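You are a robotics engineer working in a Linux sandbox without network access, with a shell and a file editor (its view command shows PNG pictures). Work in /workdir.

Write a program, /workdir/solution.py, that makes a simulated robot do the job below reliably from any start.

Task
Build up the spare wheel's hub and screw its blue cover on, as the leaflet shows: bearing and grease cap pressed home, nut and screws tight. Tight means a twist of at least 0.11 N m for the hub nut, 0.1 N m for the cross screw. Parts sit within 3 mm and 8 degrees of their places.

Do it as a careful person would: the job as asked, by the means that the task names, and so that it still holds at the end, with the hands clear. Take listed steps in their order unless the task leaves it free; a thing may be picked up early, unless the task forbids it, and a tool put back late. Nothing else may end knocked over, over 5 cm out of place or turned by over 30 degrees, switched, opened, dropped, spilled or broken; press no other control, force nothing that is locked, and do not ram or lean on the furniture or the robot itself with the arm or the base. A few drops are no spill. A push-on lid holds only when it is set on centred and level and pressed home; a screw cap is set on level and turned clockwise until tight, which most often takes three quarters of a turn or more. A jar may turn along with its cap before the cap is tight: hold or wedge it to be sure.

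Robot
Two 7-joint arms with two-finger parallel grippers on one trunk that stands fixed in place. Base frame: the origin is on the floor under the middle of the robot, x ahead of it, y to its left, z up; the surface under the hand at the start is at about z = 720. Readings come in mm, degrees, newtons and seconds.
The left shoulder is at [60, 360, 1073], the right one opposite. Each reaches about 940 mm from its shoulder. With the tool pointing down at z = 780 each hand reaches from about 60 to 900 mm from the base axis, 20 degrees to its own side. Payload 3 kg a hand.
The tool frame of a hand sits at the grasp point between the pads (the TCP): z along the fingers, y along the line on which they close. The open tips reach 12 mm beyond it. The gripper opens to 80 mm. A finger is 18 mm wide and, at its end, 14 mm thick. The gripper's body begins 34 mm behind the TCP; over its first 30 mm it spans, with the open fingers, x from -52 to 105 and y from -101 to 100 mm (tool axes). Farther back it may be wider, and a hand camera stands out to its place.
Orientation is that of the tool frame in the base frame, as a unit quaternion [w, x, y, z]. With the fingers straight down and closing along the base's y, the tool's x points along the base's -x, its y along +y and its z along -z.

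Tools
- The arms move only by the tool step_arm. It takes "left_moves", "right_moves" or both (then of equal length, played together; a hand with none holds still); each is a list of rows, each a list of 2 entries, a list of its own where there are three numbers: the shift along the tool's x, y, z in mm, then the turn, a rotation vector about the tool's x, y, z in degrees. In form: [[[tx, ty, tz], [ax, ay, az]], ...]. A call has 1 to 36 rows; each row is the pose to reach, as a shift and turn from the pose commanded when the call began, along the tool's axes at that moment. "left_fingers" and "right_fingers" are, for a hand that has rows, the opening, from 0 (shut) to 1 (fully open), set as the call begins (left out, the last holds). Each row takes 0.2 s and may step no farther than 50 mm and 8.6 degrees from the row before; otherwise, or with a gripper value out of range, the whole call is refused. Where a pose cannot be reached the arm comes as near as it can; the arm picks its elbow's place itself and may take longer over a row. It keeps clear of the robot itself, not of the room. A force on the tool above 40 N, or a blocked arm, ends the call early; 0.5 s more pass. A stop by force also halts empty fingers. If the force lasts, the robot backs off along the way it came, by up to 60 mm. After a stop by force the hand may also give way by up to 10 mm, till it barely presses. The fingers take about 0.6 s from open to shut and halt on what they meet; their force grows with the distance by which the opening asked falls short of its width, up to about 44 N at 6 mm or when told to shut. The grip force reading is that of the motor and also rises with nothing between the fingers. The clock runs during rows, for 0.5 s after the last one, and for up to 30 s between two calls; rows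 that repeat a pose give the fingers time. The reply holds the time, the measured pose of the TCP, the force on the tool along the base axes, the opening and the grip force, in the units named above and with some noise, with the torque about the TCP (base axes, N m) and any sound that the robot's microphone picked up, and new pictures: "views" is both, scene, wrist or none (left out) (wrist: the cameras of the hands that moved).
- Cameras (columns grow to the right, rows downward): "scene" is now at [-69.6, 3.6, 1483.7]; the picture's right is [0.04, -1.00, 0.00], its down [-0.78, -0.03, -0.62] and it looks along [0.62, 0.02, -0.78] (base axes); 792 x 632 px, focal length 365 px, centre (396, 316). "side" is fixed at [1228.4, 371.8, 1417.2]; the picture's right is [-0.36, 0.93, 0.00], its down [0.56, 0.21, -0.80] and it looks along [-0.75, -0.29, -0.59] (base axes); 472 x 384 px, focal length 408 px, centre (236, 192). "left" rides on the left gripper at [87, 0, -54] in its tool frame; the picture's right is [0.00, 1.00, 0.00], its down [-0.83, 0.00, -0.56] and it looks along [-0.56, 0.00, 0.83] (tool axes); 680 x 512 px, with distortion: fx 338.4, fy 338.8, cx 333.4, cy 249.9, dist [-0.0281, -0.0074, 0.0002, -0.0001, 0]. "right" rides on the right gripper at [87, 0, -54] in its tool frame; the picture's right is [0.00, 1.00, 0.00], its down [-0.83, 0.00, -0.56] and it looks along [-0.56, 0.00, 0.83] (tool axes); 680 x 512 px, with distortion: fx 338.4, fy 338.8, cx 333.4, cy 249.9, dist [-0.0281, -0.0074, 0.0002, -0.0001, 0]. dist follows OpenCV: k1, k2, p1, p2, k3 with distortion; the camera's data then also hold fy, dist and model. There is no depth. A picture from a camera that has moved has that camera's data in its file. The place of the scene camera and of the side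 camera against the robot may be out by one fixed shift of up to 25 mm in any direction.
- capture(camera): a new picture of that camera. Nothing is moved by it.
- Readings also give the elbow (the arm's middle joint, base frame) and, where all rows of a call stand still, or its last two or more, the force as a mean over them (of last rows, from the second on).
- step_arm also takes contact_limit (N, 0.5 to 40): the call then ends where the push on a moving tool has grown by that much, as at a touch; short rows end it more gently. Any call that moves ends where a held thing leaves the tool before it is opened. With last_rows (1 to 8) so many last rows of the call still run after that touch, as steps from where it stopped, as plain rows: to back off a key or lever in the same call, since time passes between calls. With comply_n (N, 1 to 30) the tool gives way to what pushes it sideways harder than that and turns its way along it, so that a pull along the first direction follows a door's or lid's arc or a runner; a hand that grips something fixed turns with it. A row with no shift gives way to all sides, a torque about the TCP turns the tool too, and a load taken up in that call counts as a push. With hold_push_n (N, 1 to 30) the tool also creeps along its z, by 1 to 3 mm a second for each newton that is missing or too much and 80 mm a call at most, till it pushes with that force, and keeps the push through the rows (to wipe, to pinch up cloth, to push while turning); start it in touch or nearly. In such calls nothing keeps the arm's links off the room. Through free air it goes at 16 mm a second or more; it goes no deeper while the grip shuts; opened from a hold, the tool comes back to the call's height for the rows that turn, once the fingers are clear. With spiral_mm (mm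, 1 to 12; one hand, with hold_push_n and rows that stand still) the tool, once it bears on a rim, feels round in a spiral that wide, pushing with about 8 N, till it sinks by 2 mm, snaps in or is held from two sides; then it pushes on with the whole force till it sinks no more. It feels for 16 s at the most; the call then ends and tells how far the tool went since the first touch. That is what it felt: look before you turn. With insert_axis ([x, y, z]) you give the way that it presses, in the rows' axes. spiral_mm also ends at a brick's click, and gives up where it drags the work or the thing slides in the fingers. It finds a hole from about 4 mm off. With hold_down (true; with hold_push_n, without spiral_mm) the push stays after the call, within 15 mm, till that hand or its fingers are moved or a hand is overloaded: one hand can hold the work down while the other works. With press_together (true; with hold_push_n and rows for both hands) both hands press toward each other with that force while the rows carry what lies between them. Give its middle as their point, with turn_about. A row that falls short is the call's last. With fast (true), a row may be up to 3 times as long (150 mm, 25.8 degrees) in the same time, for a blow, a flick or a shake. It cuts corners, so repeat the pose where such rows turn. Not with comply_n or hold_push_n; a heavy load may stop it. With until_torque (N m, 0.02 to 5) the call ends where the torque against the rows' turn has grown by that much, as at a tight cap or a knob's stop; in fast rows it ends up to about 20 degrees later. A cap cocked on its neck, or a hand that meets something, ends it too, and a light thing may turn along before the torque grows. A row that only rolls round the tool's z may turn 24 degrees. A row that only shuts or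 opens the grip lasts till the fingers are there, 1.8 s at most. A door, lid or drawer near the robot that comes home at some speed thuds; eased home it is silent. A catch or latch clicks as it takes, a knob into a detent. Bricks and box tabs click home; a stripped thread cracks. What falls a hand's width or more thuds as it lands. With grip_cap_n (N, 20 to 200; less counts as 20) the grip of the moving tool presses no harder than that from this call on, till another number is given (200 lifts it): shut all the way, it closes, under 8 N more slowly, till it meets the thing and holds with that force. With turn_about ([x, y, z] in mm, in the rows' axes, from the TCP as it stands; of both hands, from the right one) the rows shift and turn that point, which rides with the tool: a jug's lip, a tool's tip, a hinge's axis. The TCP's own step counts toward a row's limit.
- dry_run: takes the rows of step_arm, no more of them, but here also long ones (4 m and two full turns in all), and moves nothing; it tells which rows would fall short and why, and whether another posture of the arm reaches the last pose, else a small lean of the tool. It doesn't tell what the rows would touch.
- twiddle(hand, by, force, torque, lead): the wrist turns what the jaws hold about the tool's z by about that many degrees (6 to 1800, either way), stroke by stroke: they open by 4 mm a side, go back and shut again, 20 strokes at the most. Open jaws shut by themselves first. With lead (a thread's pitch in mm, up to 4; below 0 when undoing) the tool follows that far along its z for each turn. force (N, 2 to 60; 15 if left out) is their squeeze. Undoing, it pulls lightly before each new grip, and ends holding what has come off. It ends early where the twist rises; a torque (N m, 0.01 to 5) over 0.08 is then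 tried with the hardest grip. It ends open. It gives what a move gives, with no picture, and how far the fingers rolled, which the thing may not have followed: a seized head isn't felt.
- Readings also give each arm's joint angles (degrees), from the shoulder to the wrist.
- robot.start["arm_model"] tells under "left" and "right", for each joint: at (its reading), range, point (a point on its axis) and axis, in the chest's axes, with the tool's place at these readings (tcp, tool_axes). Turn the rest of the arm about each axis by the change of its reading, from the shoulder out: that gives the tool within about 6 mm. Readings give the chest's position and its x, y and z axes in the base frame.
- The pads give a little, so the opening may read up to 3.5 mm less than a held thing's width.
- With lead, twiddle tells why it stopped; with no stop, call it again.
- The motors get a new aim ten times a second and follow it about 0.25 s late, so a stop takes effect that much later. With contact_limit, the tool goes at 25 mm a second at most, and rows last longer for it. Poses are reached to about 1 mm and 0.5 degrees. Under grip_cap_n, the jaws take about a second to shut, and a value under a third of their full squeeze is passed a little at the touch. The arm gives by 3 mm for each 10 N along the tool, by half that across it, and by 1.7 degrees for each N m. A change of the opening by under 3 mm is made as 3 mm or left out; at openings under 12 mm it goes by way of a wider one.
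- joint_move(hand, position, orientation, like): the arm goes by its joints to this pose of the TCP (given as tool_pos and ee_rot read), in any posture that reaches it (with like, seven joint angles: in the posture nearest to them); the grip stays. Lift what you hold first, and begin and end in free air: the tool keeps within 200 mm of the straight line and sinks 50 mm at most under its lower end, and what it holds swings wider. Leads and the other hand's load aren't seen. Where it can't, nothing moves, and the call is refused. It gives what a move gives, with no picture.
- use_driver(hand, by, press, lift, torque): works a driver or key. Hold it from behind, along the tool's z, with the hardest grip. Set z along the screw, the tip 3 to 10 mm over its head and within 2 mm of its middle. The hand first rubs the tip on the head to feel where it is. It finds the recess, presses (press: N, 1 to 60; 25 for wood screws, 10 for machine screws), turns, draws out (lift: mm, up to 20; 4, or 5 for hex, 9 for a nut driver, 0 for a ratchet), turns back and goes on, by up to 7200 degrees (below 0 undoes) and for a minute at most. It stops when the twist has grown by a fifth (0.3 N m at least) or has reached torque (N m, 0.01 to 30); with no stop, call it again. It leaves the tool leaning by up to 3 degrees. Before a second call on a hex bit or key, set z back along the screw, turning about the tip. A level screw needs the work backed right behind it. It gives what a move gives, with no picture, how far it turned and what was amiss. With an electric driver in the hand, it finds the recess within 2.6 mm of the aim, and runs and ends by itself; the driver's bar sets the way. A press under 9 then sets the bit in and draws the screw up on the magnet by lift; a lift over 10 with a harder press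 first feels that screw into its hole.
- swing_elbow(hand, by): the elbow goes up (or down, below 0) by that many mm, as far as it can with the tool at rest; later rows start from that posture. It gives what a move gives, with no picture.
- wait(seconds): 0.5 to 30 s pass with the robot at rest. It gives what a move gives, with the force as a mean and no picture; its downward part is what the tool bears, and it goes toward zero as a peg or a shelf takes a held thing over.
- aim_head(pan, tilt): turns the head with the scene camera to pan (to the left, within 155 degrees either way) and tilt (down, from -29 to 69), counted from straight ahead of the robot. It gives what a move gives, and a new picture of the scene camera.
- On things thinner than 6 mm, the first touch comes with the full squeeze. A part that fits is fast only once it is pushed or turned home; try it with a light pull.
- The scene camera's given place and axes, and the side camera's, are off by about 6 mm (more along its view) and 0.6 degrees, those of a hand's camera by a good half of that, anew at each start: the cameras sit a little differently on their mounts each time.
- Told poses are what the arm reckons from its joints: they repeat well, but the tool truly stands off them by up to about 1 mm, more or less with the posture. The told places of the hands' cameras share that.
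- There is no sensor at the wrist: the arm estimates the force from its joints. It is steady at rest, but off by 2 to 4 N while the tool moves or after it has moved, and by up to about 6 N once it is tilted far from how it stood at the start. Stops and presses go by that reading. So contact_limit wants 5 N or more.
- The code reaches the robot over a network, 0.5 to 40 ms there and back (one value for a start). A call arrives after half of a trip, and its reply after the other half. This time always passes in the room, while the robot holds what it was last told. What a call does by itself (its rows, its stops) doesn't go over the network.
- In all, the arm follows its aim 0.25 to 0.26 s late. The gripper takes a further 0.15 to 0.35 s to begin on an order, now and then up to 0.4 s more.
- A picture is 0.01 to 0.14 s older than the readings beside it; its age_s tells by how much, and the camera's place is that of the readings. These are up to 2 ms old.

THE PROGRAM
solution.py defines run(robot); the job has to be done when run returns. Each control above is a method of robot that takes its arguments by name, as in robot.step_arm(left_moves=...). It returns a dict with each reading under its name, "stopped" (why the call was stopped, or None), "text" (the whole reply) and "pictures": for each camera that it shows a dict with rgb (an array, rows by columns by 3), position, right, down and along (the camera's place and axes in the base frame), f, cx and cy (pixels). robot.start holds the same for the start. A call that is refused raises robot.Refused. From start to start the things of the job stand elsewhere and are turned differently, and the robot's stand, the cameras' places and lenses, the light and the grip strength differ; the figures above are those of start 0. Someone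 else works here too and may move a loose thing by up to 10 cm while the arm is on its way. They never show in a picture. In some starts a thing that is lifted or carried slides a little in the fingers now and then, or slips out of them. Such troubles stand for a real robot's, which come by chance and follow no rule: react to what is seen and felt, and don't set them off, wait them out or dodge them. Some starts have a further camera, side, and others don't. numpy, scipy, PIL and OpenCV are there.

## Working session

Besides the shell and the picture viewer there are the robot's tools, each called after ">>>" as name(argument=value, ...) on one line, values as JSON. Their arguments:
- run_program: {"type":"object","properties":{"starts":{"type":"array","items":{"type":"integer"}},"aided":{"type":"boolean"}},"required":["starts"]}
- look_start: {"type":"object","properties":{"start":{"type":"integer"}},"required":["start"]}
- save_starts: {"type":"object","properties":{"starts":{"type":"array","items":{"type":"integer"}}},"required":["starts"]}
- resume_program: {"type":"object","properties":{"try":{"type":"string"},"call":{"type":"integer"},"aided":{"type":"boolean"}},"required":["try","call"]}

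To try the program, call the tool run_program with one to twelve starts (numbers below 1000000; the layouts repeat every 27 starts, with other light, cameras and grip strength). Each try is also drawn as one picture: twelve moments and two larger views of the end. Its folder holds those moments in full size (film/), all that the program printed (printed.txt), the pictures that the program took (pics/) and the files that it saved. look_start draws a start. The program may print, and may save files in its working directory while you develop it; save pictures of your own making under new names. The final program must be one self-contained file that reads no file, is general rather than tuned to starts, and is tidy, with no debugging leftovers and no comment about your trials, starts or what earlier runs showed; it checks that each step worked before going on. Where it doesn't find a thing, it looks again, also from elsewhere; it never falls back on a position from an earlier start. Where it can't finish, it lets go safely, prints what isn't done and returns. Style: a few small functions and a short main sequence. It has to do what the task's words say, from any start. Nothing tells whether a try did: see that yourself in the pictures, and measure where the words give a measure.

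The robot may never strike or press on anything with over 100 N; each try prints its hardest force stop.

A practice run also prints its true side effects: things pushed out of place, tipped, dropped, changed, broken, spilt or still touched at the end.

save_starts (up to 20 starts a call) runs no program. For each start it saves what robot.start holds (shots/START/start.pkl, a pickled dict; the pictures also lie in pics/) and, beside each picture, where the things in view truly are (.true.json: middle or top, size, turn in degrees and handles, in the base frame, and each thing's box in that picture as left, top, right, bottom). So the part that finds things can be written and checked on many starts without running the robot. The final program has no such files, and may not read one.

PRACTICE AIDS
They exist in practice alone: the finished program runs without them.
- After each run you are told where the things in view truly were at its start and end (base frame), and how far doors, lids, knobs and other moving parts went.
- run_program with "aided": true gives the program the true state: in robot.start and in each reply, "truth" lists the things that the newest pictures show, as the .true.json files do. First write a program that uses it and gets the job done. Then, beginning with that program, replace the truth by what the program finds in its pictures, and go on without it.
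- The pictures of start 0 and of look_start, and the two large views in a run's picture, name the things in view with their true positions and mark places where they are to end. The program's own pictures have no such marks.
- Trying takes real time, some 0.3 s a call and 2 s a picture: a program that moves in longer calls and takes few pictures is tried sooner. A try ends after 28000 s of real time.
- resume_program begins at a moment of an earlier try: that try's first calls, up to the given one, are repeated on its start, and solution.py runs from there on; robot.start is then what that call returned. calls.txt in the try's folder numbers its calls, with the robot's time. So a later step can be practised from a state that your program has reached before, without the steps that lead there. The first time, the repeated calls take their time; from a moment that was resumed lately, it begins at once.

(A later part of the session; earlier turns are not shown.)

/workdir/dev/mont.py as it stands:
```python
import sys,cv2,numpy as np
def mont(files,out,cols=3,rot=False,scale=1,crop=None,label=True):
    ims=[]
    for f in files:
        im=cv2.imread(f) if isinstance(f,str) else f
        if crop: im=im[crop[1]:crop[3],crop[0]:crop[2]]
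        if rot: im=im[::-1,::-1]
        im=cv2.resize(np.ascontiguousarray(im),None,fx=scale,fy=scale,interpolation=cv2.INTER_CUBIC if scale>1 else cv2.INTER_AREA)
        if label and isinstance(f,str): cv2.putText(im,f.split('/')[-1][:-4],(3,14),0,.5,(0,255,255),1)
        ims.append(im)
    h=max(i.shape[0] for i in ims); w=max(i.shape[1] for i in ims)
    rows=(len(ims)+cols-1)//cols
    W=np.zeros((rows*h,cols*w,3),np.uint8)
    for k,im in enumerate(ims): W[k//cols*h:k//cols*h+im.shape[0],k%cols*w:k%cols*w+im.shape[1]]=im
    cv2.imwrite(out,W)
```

View /workdir/v/a.png

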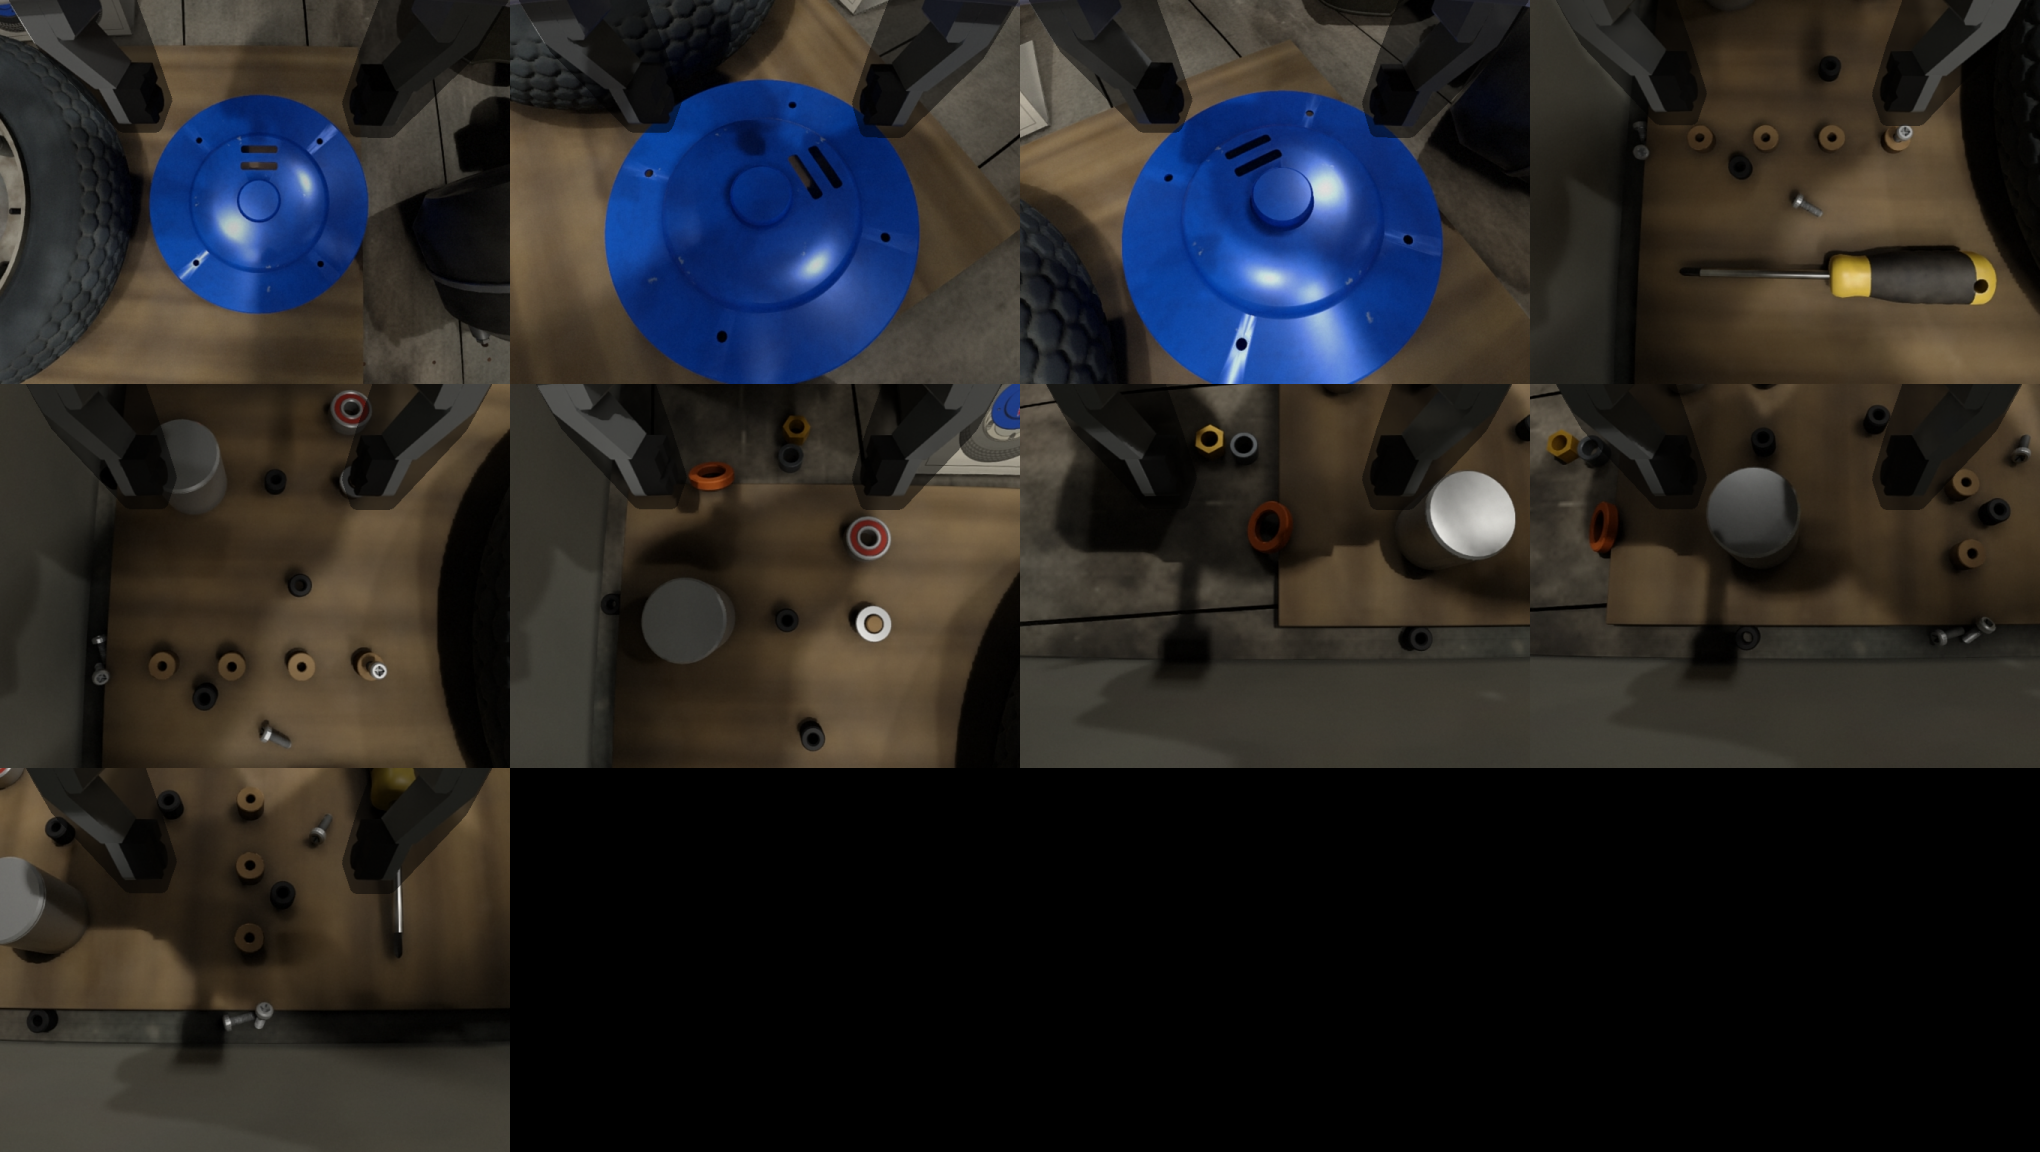

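```bash
cd /workdir; ls; wc -l src/*.py dev/*.py; cat dev/mk.sh; cat src/a_geometry.py src/b_site.py
```

```text
__pycache__
dev
pics
runs
shots
solution.py
src
start0
tbl.py
v
  123 src/a_geometry.py
   69 src/b_site.py
  130 src/c_arm.py
   44 src/d_parts.py
  127 src/e_view.py
   50 src/f_wheel.py
   72 src/h_grasp.py
   22 dev/cam.py
   25 dev/e1.py
   15 dev/e10.py
   27 dev/e2.py
   29 dev/e3.py
   25 dev/e4.py
   23 dev/e5.py
   17 dev/e6.py
   18 dev/e7.py
   18 dev/e8.py
   15 dev/e9.py
   61 dev/fit0.py
   40 dev/kin.py
   53 dev/lib0.py
   15 dev/mont.py
   25 dev/off.py
    8 dev/t1.py
   12 dev/t2.py
    4 dev/t3.py
   22 dev/w1.py
   37 dev/w2.py
   28 dev/x1.py
    3 dev/x2.py
   41 dev/x3.py
 1198 total
#!/bin/bash
# mk.sh extra files... : src modules + extras -> solution.py
cd /workdir; cat $(ls src/[a-y]*.py) "$@" > solution.py; python -m py_compile solution.py && wc -l solution.py
"""Builds up the spare wheel's hub and screws its blue cover on. Units: mm, degrees, N, N m."""
import cv2
import numpy as np
from scipy.spatial.transform import Rotation as Rot

X, Y, Z = np.eye(3)


class GiveUp(Exception):
    """A step cannot be finished."""


# ---------------------------------------------------------------- geometry

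def norm(v):
    return np.linalg.norm(v, axis=-1)


def unit(v):
    return v / (norm(v)[..., None] + 1e-12)


def dot(u, v):
    return np.sum(u * v, axis=-1)


def apply(R, v):
    return np.einsum('...ij,...j->...i', R, v)


def turn(axis, degrees):
    """Rotation matrices about a unit axis."""
    a = np.radians(degrees)[..., None, None]
    K = np.cross(np.eye(3), axis)
    return np.eye(3) + np.sin(a) * K + (1 - np.cos(a)) * (K @ K)


def angle(u, v):
    return np.degrees(np.arccos(np.clip(dot(unit(u), unit(v)), -1, 1)))


def angle_about(axis, u, v):
    """The turn about axis that takes u toward v."""
    return np.degrees(np.arctan2(dot(axis, np.cross(u, v)), dot(u, v) - dot(u, axis) * dot(v, axis)))


def angle_for(axis, u, v, product, branch):
    """The turn of u about axis that gives it this dot product with v (nan if there is none)."""
    reach = norm(np.cross(axis, u)) * norm(np.cross(axis, v))
    cosine = (product - dot(u, axis) * dot(v, axis)) / (reach + 1e-12)
    return angle_about(axis, u, v) + branch * np.degrees(np.arccos(np.where(np.abs(cosine) <= 1, cosine, np.nan)))


def facing(yaw=0., pitch=0., roll=0.):
    """Tool axes. At zero the fingers point down with the camera behind them; pitch lowers the camera."""
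    return turn(Z, yaw) @ np.diag([-1., 1., -1.]) @ turn(Y, -pitch) @ turn(X, roll)


def across(axis):
    """Two unit vectors square to an axis and to each other."""
    u = unit(np.cross(Y if abs(axis[1]) < .9 else X, axis))
    return u, np.cross(axis, u)


def grid(xs, ys, zs):
    return np.stack(np.meshgrid(xs, ys, zs, indexing='ij'), -1).reshape(-1, 3).astype(float)


def cylinder_distance(points, centre, axis, radius, half):
    along = (points - centre) @ axis
    side = np.sqrt(np.maximum(dot(points - centre, points - centre) - along ** 2, 0)) - radius
    end = np.abs(along) - half
    return np.hypot(np.maximum(side, 0), np.maximum(end, 0)) + np.minimum(np.maximum(side, end), 0)


def box_distance(points, low, high):
    out = np.maximum(np.asarray(low) - points, points - high)
    return norm(np.maximum(out, 0)) + np.minimum(out.max(-1), 0)


class Chain:
    """Kinematics of one arm."""

    def __init__(self, model, chest, chest_axes):
        self.at = np.array(model['at'])
        self.low, self.high = np.array(model['range']).T
        self.points = chest + np.array(model['point']) @ chest_axes
        self.axes = unit(np.array(model['axis']) @ chest_axes)
        self.tcp = chest + np.array(model['tcp']) @ chest_axes
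        self.tool = Rot.from_matrix((np.array(model['tool_axes']) @ chest_axes).T).as_matrix()

    def forward(self, q):
        """For rows of joint angles: the TCP, the tool's axes, and each joint's point and axis."""
        R, shift, points, axes = np.tile(np.eye(3), (len(q), 1, 1)), np.zeros(3), [], []
        for point, axis, change in zip(self.points, self.axes, (q - self.at).T):
            points.append(R @ point + shift)
            axes.append(R @ axis)
            R = R @ turn(axis, change)
            shift = points[-1] - R @ point
        return R @ self.tcp + shift, R @ self.tool, points, axes

    def inverse(self, p, R):
        """Rows of joint angles that reach a pose, one for each sampled angle of the last joint and each branch."""
        a, (shoulder, elbow, wrist, flange) = self.axes, self.points[[0, 3, 5, 6]]
        last, wrist_branch, shoulder_branch = grid(np.arange(self.low[6], self.high[6], 1.5), (1, -1), (1, -1)).T
        d = np.zeros((7, len(last)))
        d[6] = last - self.at[6]
        hand = R @ self.tool.T
        link = hand @ turn(a[6], -d[6])
        back = shoulder - (p + hand @ (flange - self.tcp) + link @ (wrist - flange))
        upper, lower = shoulder - elbow, wrist - elbow
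        product = (upper @ upper + lower @ lower - dot(back, back)) / 2
        d[3] = angle_for(a[3], lower, upper, product, -np.sign(angle_about(a[3], lower, upper)))
        seen, wanted = apply(link.swapaxes(1, 2), back), turn(a[3], -d[3]) @ upper - lower
        d[5] = angle_for(a[5], seen, a[4], wanted @ a[4], wrist_branch)
        d[4] = angle_about(a[4], apply(turn(a[5], d[5]), seen), wanted)
        arm = link @ turn(a[5], -d[5]) @ turn(a[4], -d[4]) @ turn(a[3], -d[3])
        d[1] = angle_for(a[1], a[2], a[0], arm @ a[2] @ a[0], shoulder_branch)
        d[0] = angle_about(a[0], turn(a[1], d[1]) @ a[2], arm @ a[2])
        d[2] = angle_about(a[2], a[1], turn(a[1], -d[1]) @ turn(a[0], -d[0]) @ arm @ a[1])
        middle = (self.low + self.high) / 2
        q = (self.at + d.T - middle + 180) % 360 - 180 + middle
        return q[((q > self.low) & (q < self.high)).all(1)]


# ---------------------------------------------------------------- the fixture and the hand

TABLE = 720.
BOARD = TABLE + 12
DISC = BOARD + 46                     # the wheel's floor, round the hub
BOARD_END, BOARD_SIDE, WALL = 230., 460., 485.
STANDS = [(-5., 274. + 47 * i) for i in range(4)]
POSTS = [(73.5 * sx, 73.5 * sy) for sx, sy in ((1, -1), (1, 1), (-1, -1), (-1, 1))]
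PEG = (125., 280.)
CAMERA, SIGHT = np.array([87., 0, -54]), np.array([-.5627, 0, .8266])
TIP = 12.


class Site:
    """The wheel on its board and what stands round it. Its axes: x away from the robot, y toward the wall."""

    def __init__(self, centre, yaw=0.):
        self.origin, self.yaw, self.axes = centre - DISC * Z, yaw, turn(Z, yaw)
        self.wall = WALL
        self.parts = []

    def at(self, x, y, z):
        return self.origin + self.axes @ [x, y, z]

    def local(self, p):
        return (p - self.origin) @ self.axes

    def ground(self, p):
        x, y, _ = self.local(p)
        return BOARD if x < BOARD_END and y < BOARD_SIDE else TABLE

    def floor_distance(self, points):
        p = self.local(points)
        return np.minimum(p[..., 2] - TABLE, box_distance(p, (-300, -500, 0), (BOARD_END, BOARD_SIDE, BOARD)))

    def distance(self, points):
        """How far points are from everything upright that stays where it is."""
        p = self.local(points)
        r, z = norm(p[..., :2]), p[..., 2]
        tyre = box_distance(np.stack([r, z], -1), (143, 0), (197, DISC + 28)) - 20
        rim = box_distance(np.stack([r, z], -1), (124, 0), (150, DISC + 46))
        leaflet = box_distance((p - (240, 0, TABLE)) @ turn(Y, 30.), (-5, -275, 0), (150, 165, 320))
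        handle = cylinder_distance(p, np.array([-100, 272, 749]), Y, 18, 50)
        blade = cylinder_distance(p, np.array([-100, 375, 745]), Y, 6, 54)
        near = [self.wall - p[..., 1], tyre, rim, leaflet, handle, blade]
        near += [cylinder_distance(p, np.array([x, y, BOARD]), Z, 9, 10) for x, y in STANDS]
        near += [cylinder_distance(p, np.array([x, y, DISC]), Z, 11, 34) for x, y in POSTS]
        near.append(cylinder_distance(p, np.array([*PEG, BOARD]), Z, 8, 10))
        return np.min(near, axis=0)


def finger_points(gap):
    """Points on the finger whose pad stands gap to the tool's +y side (below 0: the other finger)."""
    tip = grid(np.linspace(-9, 9, 5), np.linspace(0, 14, 4), (TIP, 6, -1, -9))
    stem = grid((-10.5, 0, 10.5), (3, 24), (-20, -30))
    return (np.r_[tip, stem] + abs(gap) * Y) * [1, np.sign(gap), 1]


BODY = np.r_[grid((-22, 22), np.linspace(-101, 101, 15), (-34,)), grid((0,), np.linspace(-101, 101, 15), (-34,)),
             grid((-32, 32), (-101, -50, 50, 101), (-70, -100)), grid((0,), (-112, 112), (-105,)),
             grid((-52, -38), (-12, 0, 12), (-45, -75)), grid((-66,), (-66, 66), (-115, -150)),
             grid((45, 62, 80, 96), (-15, 0, 15), (-49,)), grid((109,), (-15, 0, 15), (-69,))]


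def hand_points(p, R, opening):
    points = np.r_[finger_points(opening / 2 + .01), finger_points(-opening / 2 - .01), BODY]
    return p[..., None, :] + points @ R.swapaxes(-1, -2)
```

```bash
cd /workdir; cat src/c_arm.py src/d_parts.py src/e_view.py
```

```text
# ---------------------------------------------------------------- moving an arm

class Arm:
    """One arm. Every move is reckoned from the pose that was last measured."""

    def __init__(self, robot, side):
        self.robot, self.side, self.site, self.mount = robot, side, None, np.zeros(6)
        start = robot.start
        self.chain = Chain(start['arm_model'][side], np.array(start['chest position']), np.array(start['chest axes']))
        self.read(start)

    def read(self, reply):
        def value(name):
            return np.array(reply[f'{self.side}_{name}'], float)
        self.reply, self.stopped = reply, reply.get('stopped')
        self.p, self.R = value('tool_pos'), Rot.from_quat(np.roll(value('ee_rot'), -1)).as_matrix()
        self.q, self.force, self.moment = value('joint angles'), value('force'), value('moment')
        self.opening = float(value('opening'))

    def rows(self, rows, opening=None, **options):
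        if opening is not None:
            options[self.side + '_fingers'] = float(np.clip(opening / 80, 0, 1))
        self.read(self.robot.step_arm(**{self.side + '_moves': np.array(rows, float).tolist()}, **options))

    def hold(self, rows=1, **options):
        self.rows(np.zeros((rows, 2, 3)), **options)

    def move(self, p, R=None, step=45., **options):
        """A straight move. Tells whether it ran to its end."""
        R = self.R if R is None else R
        change = np.array([(p - self.p) @ self.R, Rot.from_matrix(self.R.T @ R).as_rotvec(degrees=True)])
        count = int(np.ceil(max(norm(change[0]) / step, norm(change[1]) / 8.4, 1)))
        self.rows([change * (i + 1) / count for i in range(min(count, 36))], **options)
        if count > 36 and not self.stopped:
            return self.move(p, R, step, **options)
        return not self.stopped

    def settle(self, p, R, within=.45):
        """Creeps to a pose: the joints stick, so a move may end up to a millimetre off."""
        for _ in range(4):
            if norm(p - self.p) > within:
                self.move(self.p + .8 * (p - self.p), R)

    def spin(self, degrees, lead_in=0, **options):
        """Rolls the tool about its z, after lead_in rows that leave the fingers time."""
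        count = int(np.ceil(abs(degrees) / options.pop('step', 23.9)))
        turns = np.r_[np.zeros(lead_in), np.arange(1, count + 1) / count * degrees]
        self.rows([[np.zeros(3), Z * a] for a in turns], **options)

    def link_clearance(self, q):
        _, _, points, axes = self.chain.forward(q)
        outward = axes[5] * (1 if self.side == 'left' else -1)
        balls = [points[3] + 60 * axes[3], points[3] - 60 * axes[3], points[5] + 30 * outward,
                 points[5] - 75 * outward, (points[3] + points[5]) / 2, points[6], points[6] + 40 * axes[6]]
        balls = np.array(balls)
        return np.minimum(self.site.distance(balls), self.site.floor_distance(balls)).min(0) - 57

    def postures(self, p, R):
        """Joint angles that reach a pose clear of the room, the best first, and what they cost."""
        q = self.chain.inverse(p, R)
        margin = np.minimum(q - self.chain.low, self.chain.high - q)
        q, margin = q[margin.min(1) > 4], margin[margin.min(1) > 4]
        if not len(q):
            return q, np.zeros(0)
        clear = self.link_clearance(q)
        shoulder, _, _, elbow, _, wrist, _ = self.chain.forward(q)[2]
        swing = angle_about(unit(wrist - shoulder), Z, elbow - shoulder)
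        cost = ((np.maximum(25 - margin, 0) / 15) ** 2).sum(1) + (np.maximum(50 - clear, 0) / 25) ** 2
        cost += (swing / 30) ** 2 + (q[:, 2] / 45) ** 2 + (q[:, 4] / 120) ** 2 + np.exp(-(q[:, 5] / 10) ** 2)
        order = [i for i in np.argsort(cost) if clear[i] > 12 and abs(swing[i]) < 60 and abs(q[i, 2]) < 75]
        return q[order], cost[order]

    def effort(self, p, R):
        costs = self.postures(p, R)[1]
        return costs[0] if len(costs) else np.inf

    def way_is_free(self, first, last):
        """Whether the joints can go straight from one posture to another."""
        q = np.linspace(first, last, 24)
        p, R, _, _ = self.chain.forward(q)
        hand = hand_points(p, R, self.opening)
        near = np.minimum(self.site.distance(hand), self.site.floor_distance(hand) - 25).min(1)
        for part in self.site.parts:
            near = np.minimum(near, part.distance(hand).min(1))
        near = np.minimum(near, self.link_clearance(q))
        ramp = 2.5 * np.minimum(np.arange(24), np.arange(24)[::-1])
        needed = np.minimum(25, min(near[0], near[-1]) - 2 + ramp)
        stray = norm(np.cross(p - p[0], unit(p[-1] - p[0]))).max()
        return (near >= needed).all() and stray < 160 and p[:, 2].min() > min(p[0, 2], p[-1, 2]) - 35

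    def by_joints(self, q, p=None, R=None):
        if p is None:
            p, R = (value[0] for value in self.chain.forward(q[None])[:2])
        orientation = np.roll(Rot.from_matrix(R).as_quat(), 1).tolist()
        try:
            self.read(self.robot.joint_move(hand=self.side, position=p.tolist(), orientation=orientation,
                                            like=q.tolist()))
        except self.robot.Refused:
            return False
        return not self.stopped

    def detours(self, p, R):
        """Postures to pass through where the straight way to a pose is not free."""
        for rise, retreat in ((60, 0), (60, 60), (130, 60), (130, 150)):
            for place, axes in (((self.p + p) / 2, None), (p, R), (self.p, self.R), (self.site.at(30, 130, 0), None)):
                top = max(self.p[2], p[2]) + rise
                place = np.r_[place[:2], min(top, 1080)] - retreat * self.site.axes[:, 1]
                yield from self.postures(place, facing() if axes is None else axes)[0][:1]

    def travel(self, p, R):
        """Goes through free air to a pose, in a good posture. Tells whether it got there."""
        for q in self.postures(p, R)[0][:16:5]:
            if not self.way_is_free(self.q, q):
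                via = next((v for v in self.detours(p, R) if self.way_is_free(self.q, v) and self.way_is_free(v, q)), None)
                if via is None or not self.by_joints(via):
                    continue
            if self.by_joints(q, p, R):
                return True
        return False

    def look(self):
        return View(self.robot.capture(camera=self.side)['pictures'][self.side], self.mount, self.opening)

    def look_at(self, target, distance, choices):
        """A picture of a point, with the first of these tool orientations that can be reached; else None."""
        for R in choices:
            if self.travel(target - R @ (CAMERA + SIGHT * distance), R):
                return self.look()


# ---------------------------------------------------------------- the parts

class Kind:
    """A part's shape: cylinders (radius, from, to) along its axis, the widest first, and how hard it is held."""

    def __init__(self, name, bodies, bore=0., squeeze=None, two_sided=True):
        self.name, self.bodies, self.bore, self.two_sided = name, bodies, bore, two_sided
        self.radius = bodies[0][0]
        self.half = bodies[0][2]
        self.shut = 0. if squeeze is None else 2 * self.radius - squeeze


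BEARING = Kind('bearing', [(16, -5, 5)], bore=6)
SPACER = Kind('spacer', [(10, -5, 5)], bore=6.5)
SEAL = Kind('dust seal', [(17, -3.5, 3.5)], bore=10.5, squeeze=5)
WASHER = Kind('washer', [(12, -1, 1)], bore=6.5)
NUT = Kind('hub nut', [(10.3, -5, 5)], bore=6)
CAP = Kind('grease cap', [(25.5, -19.5, 19.5)], two_sided=False)
BUSH = Kind('rubber bush', [(8, -5, 5)], bore=3.2, squeeze=4)
SCREW = Kind('screw', [(5.5, 7, 11), (2.6, -11, 7)], two_sided=False)


class Part:
    """A part where it was seen; axis points to its top."""

    def __init__(self, kind, centre, axis=Z):
        self.kind, self.centre, self.axis = kind, np.array(centre, float), unit(np.array(axis, float))
        if kind.two_sided and self.axis[2] < 0:
            self.axis = -self.axis

    @property
    def tilt(self):
        return angle(self.axis, Z)

    def distance(self, points):
        return np.min([cylinder_distance(points, self.centre + self.axis * (a + b) / 2, self.axis, r, (b - a) / 2)
                       for r, a, b in self.kind.bodies], axis=0)

    def depth(self, way=Z):
        """How far the part reaches from its centre against a direction."""
        c = self.axis @ way
        return max(r * np.sqrt(max(1 - c * c, 0)) - min(a * c, b * c) for r, a, b in self.kind.bodies)


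# ---------------------------------------------------------------- pictures

def sample(image, px):
    """Values of an image at pixels, which are complex numbers: column + i row."""
    flat = np.ascontiguousarray(px, np.complex64).reshape(-1)
    padded = np.resize(flat, (-(-len(flat) // 1024), 1024))
    values = cv2.remap(image, padded.view(np.float32).reshape(-1, 1024, 2), None, cv2.INTER_LINEAR)
    return values.reshape(-1, *image.shape[2:])[:len(flat)].reshape(px.shape + image.shape[2:])


def blurred(image, sigma):
    return cv2.GaussianBlur(image, (0, 0), sigma)


class View:
    """A picture and the camera that took it. mount is the camera's error: a shift and a turn in its own axes."""

    def __init__(self, picture, mount=np.zeros(6), opening=None):
        self.picture, self.maps = picture, {}
        self.log = blurred(np.log(picture['rgb'].astype(np.float32) + 12), .7)
        self.told = Rot.from_matrix(np.array([picture['right'], picture['down'], picture['along']])).as_matrix()
        self.free = np.ones(self.log.shape[:2], np.float32)
        self.remount(mount)
        for gap in (opening / 2 + .01, -opening / 2 - .01) if opening is not None else ():
            finger = np.r_[finger_points(gap), finger_points(gap)[-12:] - 18 * Z]
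            self.hide(picture['position'] + (finger - CAMERA) @ np.c_[Y, np.cross(SIGHT, Y), SIGHT] @ self.told)

    def remount(self, mount):
        self.eye = self.picture['position'] + mount[:3] @ self.told
        self.axes = Rot.from_rotvec(mount[3:], degrees=True).as_matrix() @ self.told

    def project(self, points):
        q, camera = (points - self.eye) @ self.axes.T, self.picture
        u = (q[..., 0] + 1j * q[..., 1]) / np.maximum(q[..., 2], 1)
        r2, k = np.minimum(u.real ** 2 + u.imag ** 2, 3), camera.get('dist', (0, 0))
        u = u * (1 + r2 * (k[0] + r2 * k[1]))
        return u.real * camera['f'] + camera['cx'] + 1j * (u.imag * camera.get('fy', camera['f']) + camera['cy'])

    def hide(self, points, margin=7):
        px = self.project(points)
        hull = cv2.convexHull(np.c_[px.real, px.imag].clip(-3000, 3000).astype(np.int32))
        cv2.fillConvexPoly(self.free, hull, 0)
        cv2.polylines(self.free, [hull], True, 0, 2 * margin)

    def shows(self, points):
        return sample(self.free, self.project(points))

    def cached(self, key, make):
        if key not in self.maps:
            self.maps[key] = make()
        return self.maps[key]

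    def edge_field(self, blur):
        """At each pixel, the doubled direction across the edge there, of length 1 for a clear edge."""
        def sharp():
            g = cv2.Sobel(self.log, -1, 1, 0, scale=1 / 8) + 1j * cv2.Sobel(self.log, -1, 0, 1, scale=1 / 8)
            field = (g * g).sum(2) / ((np.abs(g) ** 2).sum(2) + .07 ** 2) * self.free
            return np.dstack([field.real, field.imag]).astype(np.float32)
        return self.cached(('edges', blur), (lambda: blurred(self.edge_field(0), blur)) if blur else sharp)

    def agreement(self, px, tangents, blur):
        """From -1 to 1: how well the picture's edges run along these tangents."""
        field, double = sample(self.edge_field(blur), px), tangents * tangents
        return -(field[..., 0] * double.real + field[..., 1] * double.imag) / (np.abs(double) + 1e-9)

    def nearest_edges(self, points, tangents, reach):
        """For points on a curve: the nearest edge across it, the normal there, and a weight."""
        px = self.project(points)
        along = self.project(points + .1 * tangents) - px
        along /= np.abs(along) + 1e-12
        steps = np.arange(-reach - 1, reach + 1.01, .5)
        line = px[:, None] + 1j * along[:, None] * steps
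        profile = sum(sample(self.log, line + along[:, None] * shift) for shift in (-1.2, 0, 1.2)) / 3
        slope, steps = norm(profile[:, 2:] - profile[:, :-2]), steps[2:-2]
        before, here, after = slope[:, :-2], slope[:, 1:-1], slope[:, 2:]
        peak = (here >= before) & (here >= after)
        best = np.arange(len(px)), (np.sqrt(here) * peak * np.exp(-.5 * (steps / reach) ** 2)).argmax(1)
        a, b, c = before[best], here[best], after[best]
        shift = steps[best[1]] + .25 * np.clip((a - c) / (a - 2 * b + c - 1e-9), -2, 2)
        inside = sample(self.free, line).min(1) > .99
        return px + 1j * along * shift, 1j * along, np.clip(b / .15, 0, 1) * peak[best] * inside


def circle(centre, radius, count, axis=Z):
    """Points on a circle and its tangents there."""
    u, v = across(axis)
    a = np.arange(count)[:, None] * 2 * np.pi / count
    return centre + radius * (u * np.cos(a) + v * np.sin(a)), v * np.cos(a) - u * np.sin(a)


def segment(first, last, count):
    return np.linspace(first, last, count), np.tile(unit(last - first), (count, 1))


def joined(curves):
    return tuple(np.concatenate(column) for column in zip(*curves))


def fit(views, model, start, spread, reaches):
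    """Lays the curves model(x, view) on the pictures' edges. Returns x and the share of them that found one."""
    x, spread = np.array(start, float), np.array(spread, float)
    for reach in reaches:
        edges, normals, weights = joined([view.nearest_edges(*model(x, view), reach) for view in views])

        def misses(y):
            px = np.concatenate([view.project(model(y, view)[0]) for view in views])
            return ((px - edges) * normals.conj()).real
        miss = misses(x)
        slopes = np.stack([(misses(x + d) - miss) / 1e-3 for d in np.eye(len(x)) * 1e-3], 1)
        change = np.zeros(len(x))
        for _ in range(6):
            w = weights / (1 + ((miss + slopes @ change) / (.2 * reach)) ** 2)
            change = np.linalg.solve(slopes.T @ (slopes * w[:, None]) + np.diag(spread ** -2),
                                     -slopes.T @ (w * miss) - (x - start) / spread ** 2)
        x = x + change
    shown = sum(view.shows(model(x, view)[0]).sum() for view in views)
    return x, ((np.abs(misses(x)) < .8) & (weights > .3)).sum() / (shown + 10)


def best_shift(view, curves, shifts, blur):
    """The shift that lays the curves best on the picture's edges, and how well."""
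    points, tangents = curves
    px = view.project(points + shifts[:, None])
    scores = view.agreement(px, view.project(points + tangents + shifts[:, None]) - px, blur).mean(1)
    return shifts[scores.argmax()], scores.max()
```

```bash
cd /workdir; cat src/f_wheel.py src/h_grasp.py dev/x3.py dev/e10.py dev/off.py
```

```text
# ---------------------------------------------------------------- finding the wheel

RINGS = ((75.8, 0.), (123.8, 31.), (138.9, 44.7))     # radius and height of the wheel's sharp circles


def wheel_rings(centre, count=90):
    return joined([circle(centre + height * Z, radius, count) for radius, height in RINGS])


def find_wheel(view):
    """The middle of the wheel's floor in one picture, and how well it matches."""
    rings = wheel_rings(np.zeros(3), 24)
    centre, _ = best_shift(view, rings, grid(np.arange(300, 760, 4), np.arange(-120, 360, 4), (DISC,)), 1.5)
    return best_shift(view, wheel_rings(np.zeros(3)), centre + grid(*[np.arange(-6, 7)] * 2, (-4, 0, 4)), 1)


def wheel_model(x, view):
    """x: the camera's mount, the middle of the wheel's floor and its turn."""
    view.remount(x[:6])
    holes = [circle(x[6:9] + turn(Z, x[9]) @ [*post, 31.3], 2.9, 12) for post in POSTS]
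    return joined([wheel_rings(x[6:9])] + holes)


def calibrate(views, centre):
    """The camera's mount, the wheel's middle and turn from pictures of the bare wheel, and how well they fit."""
    x = np.r_[np.zeros(6), centre, 0]
    spread = np.array([3, 3, 3, .4, .4, .4, 5, 5, 1.5, 2])
    x, _ = fit(views, lambda y, view: tuple(part[:90] for part in wheel_model(y, view)), x, spread, (12, 12, 8))
    return fit(views, wheel_model, x, spread, (5, 4, 3, 2, 2))


def learn_site(arm, centre):
    """Looks at the bare wheel from four sides, to learn where it stands and how the hand's camera sits."""
    side = 1 if arm.side == 'left' else -1
    for attempt in range(3):
        arm.site, views = Site(centre), []
        for distance, yaw, pitch in ((270, 0, -25), (200, 30, -10), (200, -70, -15), (200, -140, 0)):
            choices = [facing(side * (yaw + 12 * attempt + change), pitch) for change in (0, 25, -25)]
            view = arm.look_at(centre + 12 * Z, distance, choices)
            if view and not views:
                centre[:2] = find_wheel(view)[0][:2]
            views += [view] if view else []
        if len(views) > 2:
            x, share = calibrate(views, centre)
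            if share > .6:
                arm.mount, arm.site = x[:6], Site(x[6:9], x[9])
                return
    raise GiveUp('the wheel could not be measured')


# ---------------------------------------------------------------- planning a grasp

class Grasp:
    def __init__(self, part, p, R, opening):
        self.part, self.p, self.R, self.opening = part, p, R, opening
        self.offset, self.axis = (part.centre - p) @ R, part.axis @ R
        self.way_in = unit(R[:, 2] - Z)

    def before(self, distance):
        return self.p - self.way_in * distance


def room(site, p, R, opening, parts):
    """For rows of tool poses: the hand's clearance from what is fixed, and from the loose parts."""
    hand = hand_points(p, R, opening)
    fixed = np.minimum(site.distance(hand), site.floor_distance(hand) + 2.2).min(-1)
    near = [part for part in parts if norm(part.centre - p).min() < 160]
    return fixed, np.min([part.distance(hand).min(-1) for part in near] + [fixed + 50], axis=0)


def grasp_poses(site, part, leans, lowest):
    """Tool poses that have the part's widest side between the pads, and the length of that side which they hold."""
    kind, (u, v) = part.kind, across(part.axis)
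    level = unit(np.cross(part.axis, Z)) if part.tilt > 5 else site.axes[:, 0]
    level = unit(level - part.axis * (level @ part.axis))
    around, lean, sideways = grid(np.arange(0, 360, 10), leans, (-5, -2.5, 0, 2.5, 5)).T
    y = turn(part.axis, around) @ level
    z = -part.axis * np.cos(np.radians(lean))[:, None] - np.cross(y, part.axis) * np.sin(np.radians(lean))[:, None]
    R = np.stack([np.cross(y, z), y, z], -1)
    keep = (z[:, 2] < -.6) & (np.abs(y[:, 2]) < .3)
    R, sideways, lean = R[keep], sideways[keep], lean[keep]
    _, a, b = kind.bodies[0]
    a = max(a, b - 22)
    line = part.centre + np.linspace(a, b, 21)[:, None] * part.axis
    p = line[10] - R[:, :, 0] * sideways[:, None] - R[:, :, 2] * (TIP - max((b - a) / 2, 4.5))
    half = kind.radius + 5
    corners = p[:, None] + grid((-9, 9), (-half - 14, -half, half, half + 14), (TIP,)) @ R.swapaxes(1, 2)
    short = 1.2 - site.floor_distance(corners).min(1)
    if part.tilt < 30:
        short = np.maximum(short, lowest - ((corners - part.centre) @ part.axis).min(1) - kind.half)
    p = p - R[:, :, 2] * (np.maximum(short, 0) / -R[:, 2, 2])[:, None]
    on_pad = (line - p[:, None]) @ R
    held = ((np.abs(on_pad[..., 0]) < 7.5) & (on_pad[..., 2] < TIP - 1) & (on_pad[..., 2] > -7)).mean(1)
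    return p, R, lean, sideways, held * (b - a) / min(b - a, 8)


def grasps(arm, part, leans, lowest=-9.):
    """Grasps that are free and in reach, the best first. leans: the allowed angles between tool and part."""
    site = arm.site
    others = [other for other in site.parts if other is not part]
    p, R, lean, sideways, hold = grasp_poses(site, part, leans, lowest)
    cost = (angle(R[:, :, 2], -Z) / 30) ** 2 + (R[:, 2, 1] / .12) ** 2 + (sideways / 5) ** 2
    cost += 6 * (1 - np.minimum(hold, 1)) ** 2 + np.where(hold < .4, np.inf, 0)
    body = p[:, None] + BODY @ R.swapaxes(1, 2)
    cost[(site.local(body)[..., 1].max(1) > site.wall - 2.5) | (site.floor_distance(body).min(1) < 2)] = np.inf
    order = np.argsort(cost)[:min(np.isfinite(cost).sum(), 700)]
    if not len(order):
        return
    p, R, cost, opening = p[order], R[order], cost[order], 2 * part.kind.radius + 10
    for back in (0, 12, 35):
        fixed, loose = room(site, p - unit(R[:, :, 2] - Z) * back, R, opening, others)
        cost += (np.maximum(7 - fixed, 0) / 3) ** 2 + (np.maximum(6 - loose, 0) / 3) ** 2
        cost[(fixed < 2.4) | (loose < .5)] = np.inf
    order = np.argsort(cost)[:np.isfinite(cost).sum()]
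    for batch in range(0, min(len(order), 240), 40):
        rated = sorted((cost[i] + .6 * arm.effort(p[i], R[i]), i) for i in order[batch:batch + 40])
        for total, i in rated:
            grasp = Grasp(part, p[i], R[i], opening)
            if np.isfinite(total) and np.isfinite(arm.effort(grasp.before(50), R[i])):
                yield grasp

import pickle
np.set_printoptions(suppress=True,precision=2,linewidth=200)
STD=('time_s','tool_pos','ee_rot','_force','mean force','_moment','_opening','joint angles','_elbow','chest','head pan','joints allow','stops so far')
def extra(r): return ' ; '.join(l[:200] for l in r['text'].split('\n') if not any(k in l.split(':')[0] for k in STD))
def st(A,tag): print(tag,'t',A.reply['time_s'],A.p.round(1),'F',A.force,'M',A.moment,'op',A.opening,'|',extra(A.reply))
def things(r):
    t=r['truth']; return t if isinstance(t,list) else t['things']
def tell(A,names):
    r=A.robot.capture(camera=A.side)
    T=[t for t in things(r) if t['name'] in names]
    print('   truth',[(t['name'],t['centre'],t['tilt'],t['yaw']) for t in T]); return T
def must(ok):
    if not ok: raise GiveUp('move failed')
def setup(robot,k=7,c=(437.4,214.5)):
    if 'arm_model' not in robot.start:
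        d=pickle.load(open('/workdir/shots/%d/start.pkl'%k,'rb')); robot.start['arm_model']=d['arm_model']
    L=Arm(robot,'left'); R=Arm(robot,'right'); S=L.site=R.site=Site(np.r_[c[:2],DISC]); return L,R,S
def pick(A,p,R,opening,**kw):
    p=np.array(p,float); up=p+Z*25-R[:,2]*35
    must(A.travel(up,R)); A.move(p-R[:,2]*12,R,opening=opening); A.settle(p-R[:,2]*12,R); A.move(p,R,step=6); A.settle(p,R)
    A.hold(3,opening=0,**kw); st(A,'gripped'); A.move(up,R)
KINDS={'ball bearing':BEARING,'spacer':SPACER,'dust seal':SEAL,'axle washer':WASHER,'hub nut':NUT,'grease cap':CAP,'rubber bush':BUSH,'cross screw':SCREW}
def take(A,g):
    must(A.travel(g.before(50),g.R)); A.move(g.before(14),g.R,opening=g.opening); A.settle(g.before(14),g.R); A.move(g.p,g.R,step=4); A.settle(g.p,g.R)
    A.hold(3,opening=g.part.kind.shut); st(A,'gripped'); g.offset=(g.part.centre-A.p)@A.R; A.move(g.before(50),g.R)
def chatty(robot):
    jm=robot.joint_move
    def wrapped(**k):
        try: return jm(**k)
        except robot.Refused as e: print('REFUSED',str(e)[:200],np.round(k['position']),np.round(k['like'])); raise
    robot.joint_move=wrapped

LOG=[]; TAG=['']
def record():
    def look(self):
        r=self.robot.capture(camera=self.side); pic=r['pictures'][self.side]
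        LOG.append(dict(tag=TAG[0],side=self.side,pic={**pic,'rgb':cv2.imencode('.png',pic['rgb'])[1]},opening=self.opening,p=self.p,R=self.R,q=self.q,mount=self.mount,truth=things(r) if 'truth' in r else None))
        return View(pic,self.mount,self.opening)
    Arm.look=look
def dump(**k): pickle.dump(dict(log=LOG,**k),open('data.pkl','wb'))
def run(robot):
    record(); chatty(robot); L,R=Arm(robot,'left'),Arm(robot,'right')
    c,s=max((find_wheel(View(robot.start['pictures'][n])) for n in ('scene','left','right')),key=lambda f:f[1]); c[2]=DISC
    try:
        TAG[0]='wheel'; learn_site(R,c.copy()); S=R.site; TAG[0]='cover'
        for dist,yaw,pitch in ((290,0,-30),(200,60,-15),(200,-30,-10)):
            if not R.look_at(S.at(15,-365,770),dist,[facing(yaw,pitch)]): print('no cover view',yaw)
        R.travel(np.array([420,-360,1080.]),facing())
        TAG[0]='wheel'; learn_site(L,c.copy()); S=L.site; TAG[0]='parts'
        for x in (-40,60,160,260):
            if not L.look_at(S.at(x,350,BOARD),180,[facing(y,-28) for y in (0,-20,20,-45)]): print('no view',x)
        for x in (230,110,-10):
            if not L.look_at(S.at(x,425,BOARD),160,[facing(y,p) for p in (-28,-18) for y in (-90,-70,-50)]): print('no gap view',x)
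    finally: dump(left=(L.site.origin,L.site.yaw,L.mount) if L.site else None,right=(R.site.origin,R.site.yaw,R.mount))
    print(L.site.origin,R.site.origin,'%.2f %.2f'%(L.site.yaw,R.site.yaw))
import pickle,time,glob,sys
for f in sorted(glob.glob('/workdir/src/[a-y]*.py')): exec(compile(open(f).read(),f,'exec'))
np.set_printoptions(suppress=True,precision=1,linewidth=200)
class Fake:
    def __init__(s,k): s.start=pickle.load(open(f'/workdir/shots/{k}/start.pkl','rb'))
def arms(k,c):
    r=Fake(k); L=Arm(r,'left'); R=Arm(r,'right'); S=L.site=R.site=Site(np.r_[c[:2],DISC]); return L,R,S

def load(path):
    d=pickle.load(open(path,'rb'))
    for l in d['log']: l['pic']['rgb']=cv2.imdecode(l['pic']['rgb'],1)
    return d
def views(d,tag,side='left',mount=None): return [View(l['pic'],l['mount'] if mount is None else mount,l['opening']) for l in d['log'] if l['tag']==tag and l['side']==side]
def truths(d):
    out=[]
    for l in d['log']:
        for t in l['truth'] or []:
            if not any(o['name']==t['name'] and norm(np.subtract(o['centre'],t['centre']))<6 for o in out): out.append(t)
    return out
def draw(v,P,s=2,col=(0,255,0),im=None):
    if im is None: im=cv2.resize(v.picture['rgb'][:,:,::-1],None,fx=s,fy=s,interpolation=cv2.INTER_CUBIC)
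    for p in (P if np.iscomplexobj(P) else v.project(P)).ravel(): cv2.circle(im,(int(round((p.real+.5)*s-.5)),int(round((p.imag+.5)*s-.5))),0 if s<4 else 1,col,-1)
    return im
sys.path.insert(0,'/workdir/dev')
from mont import mont
```

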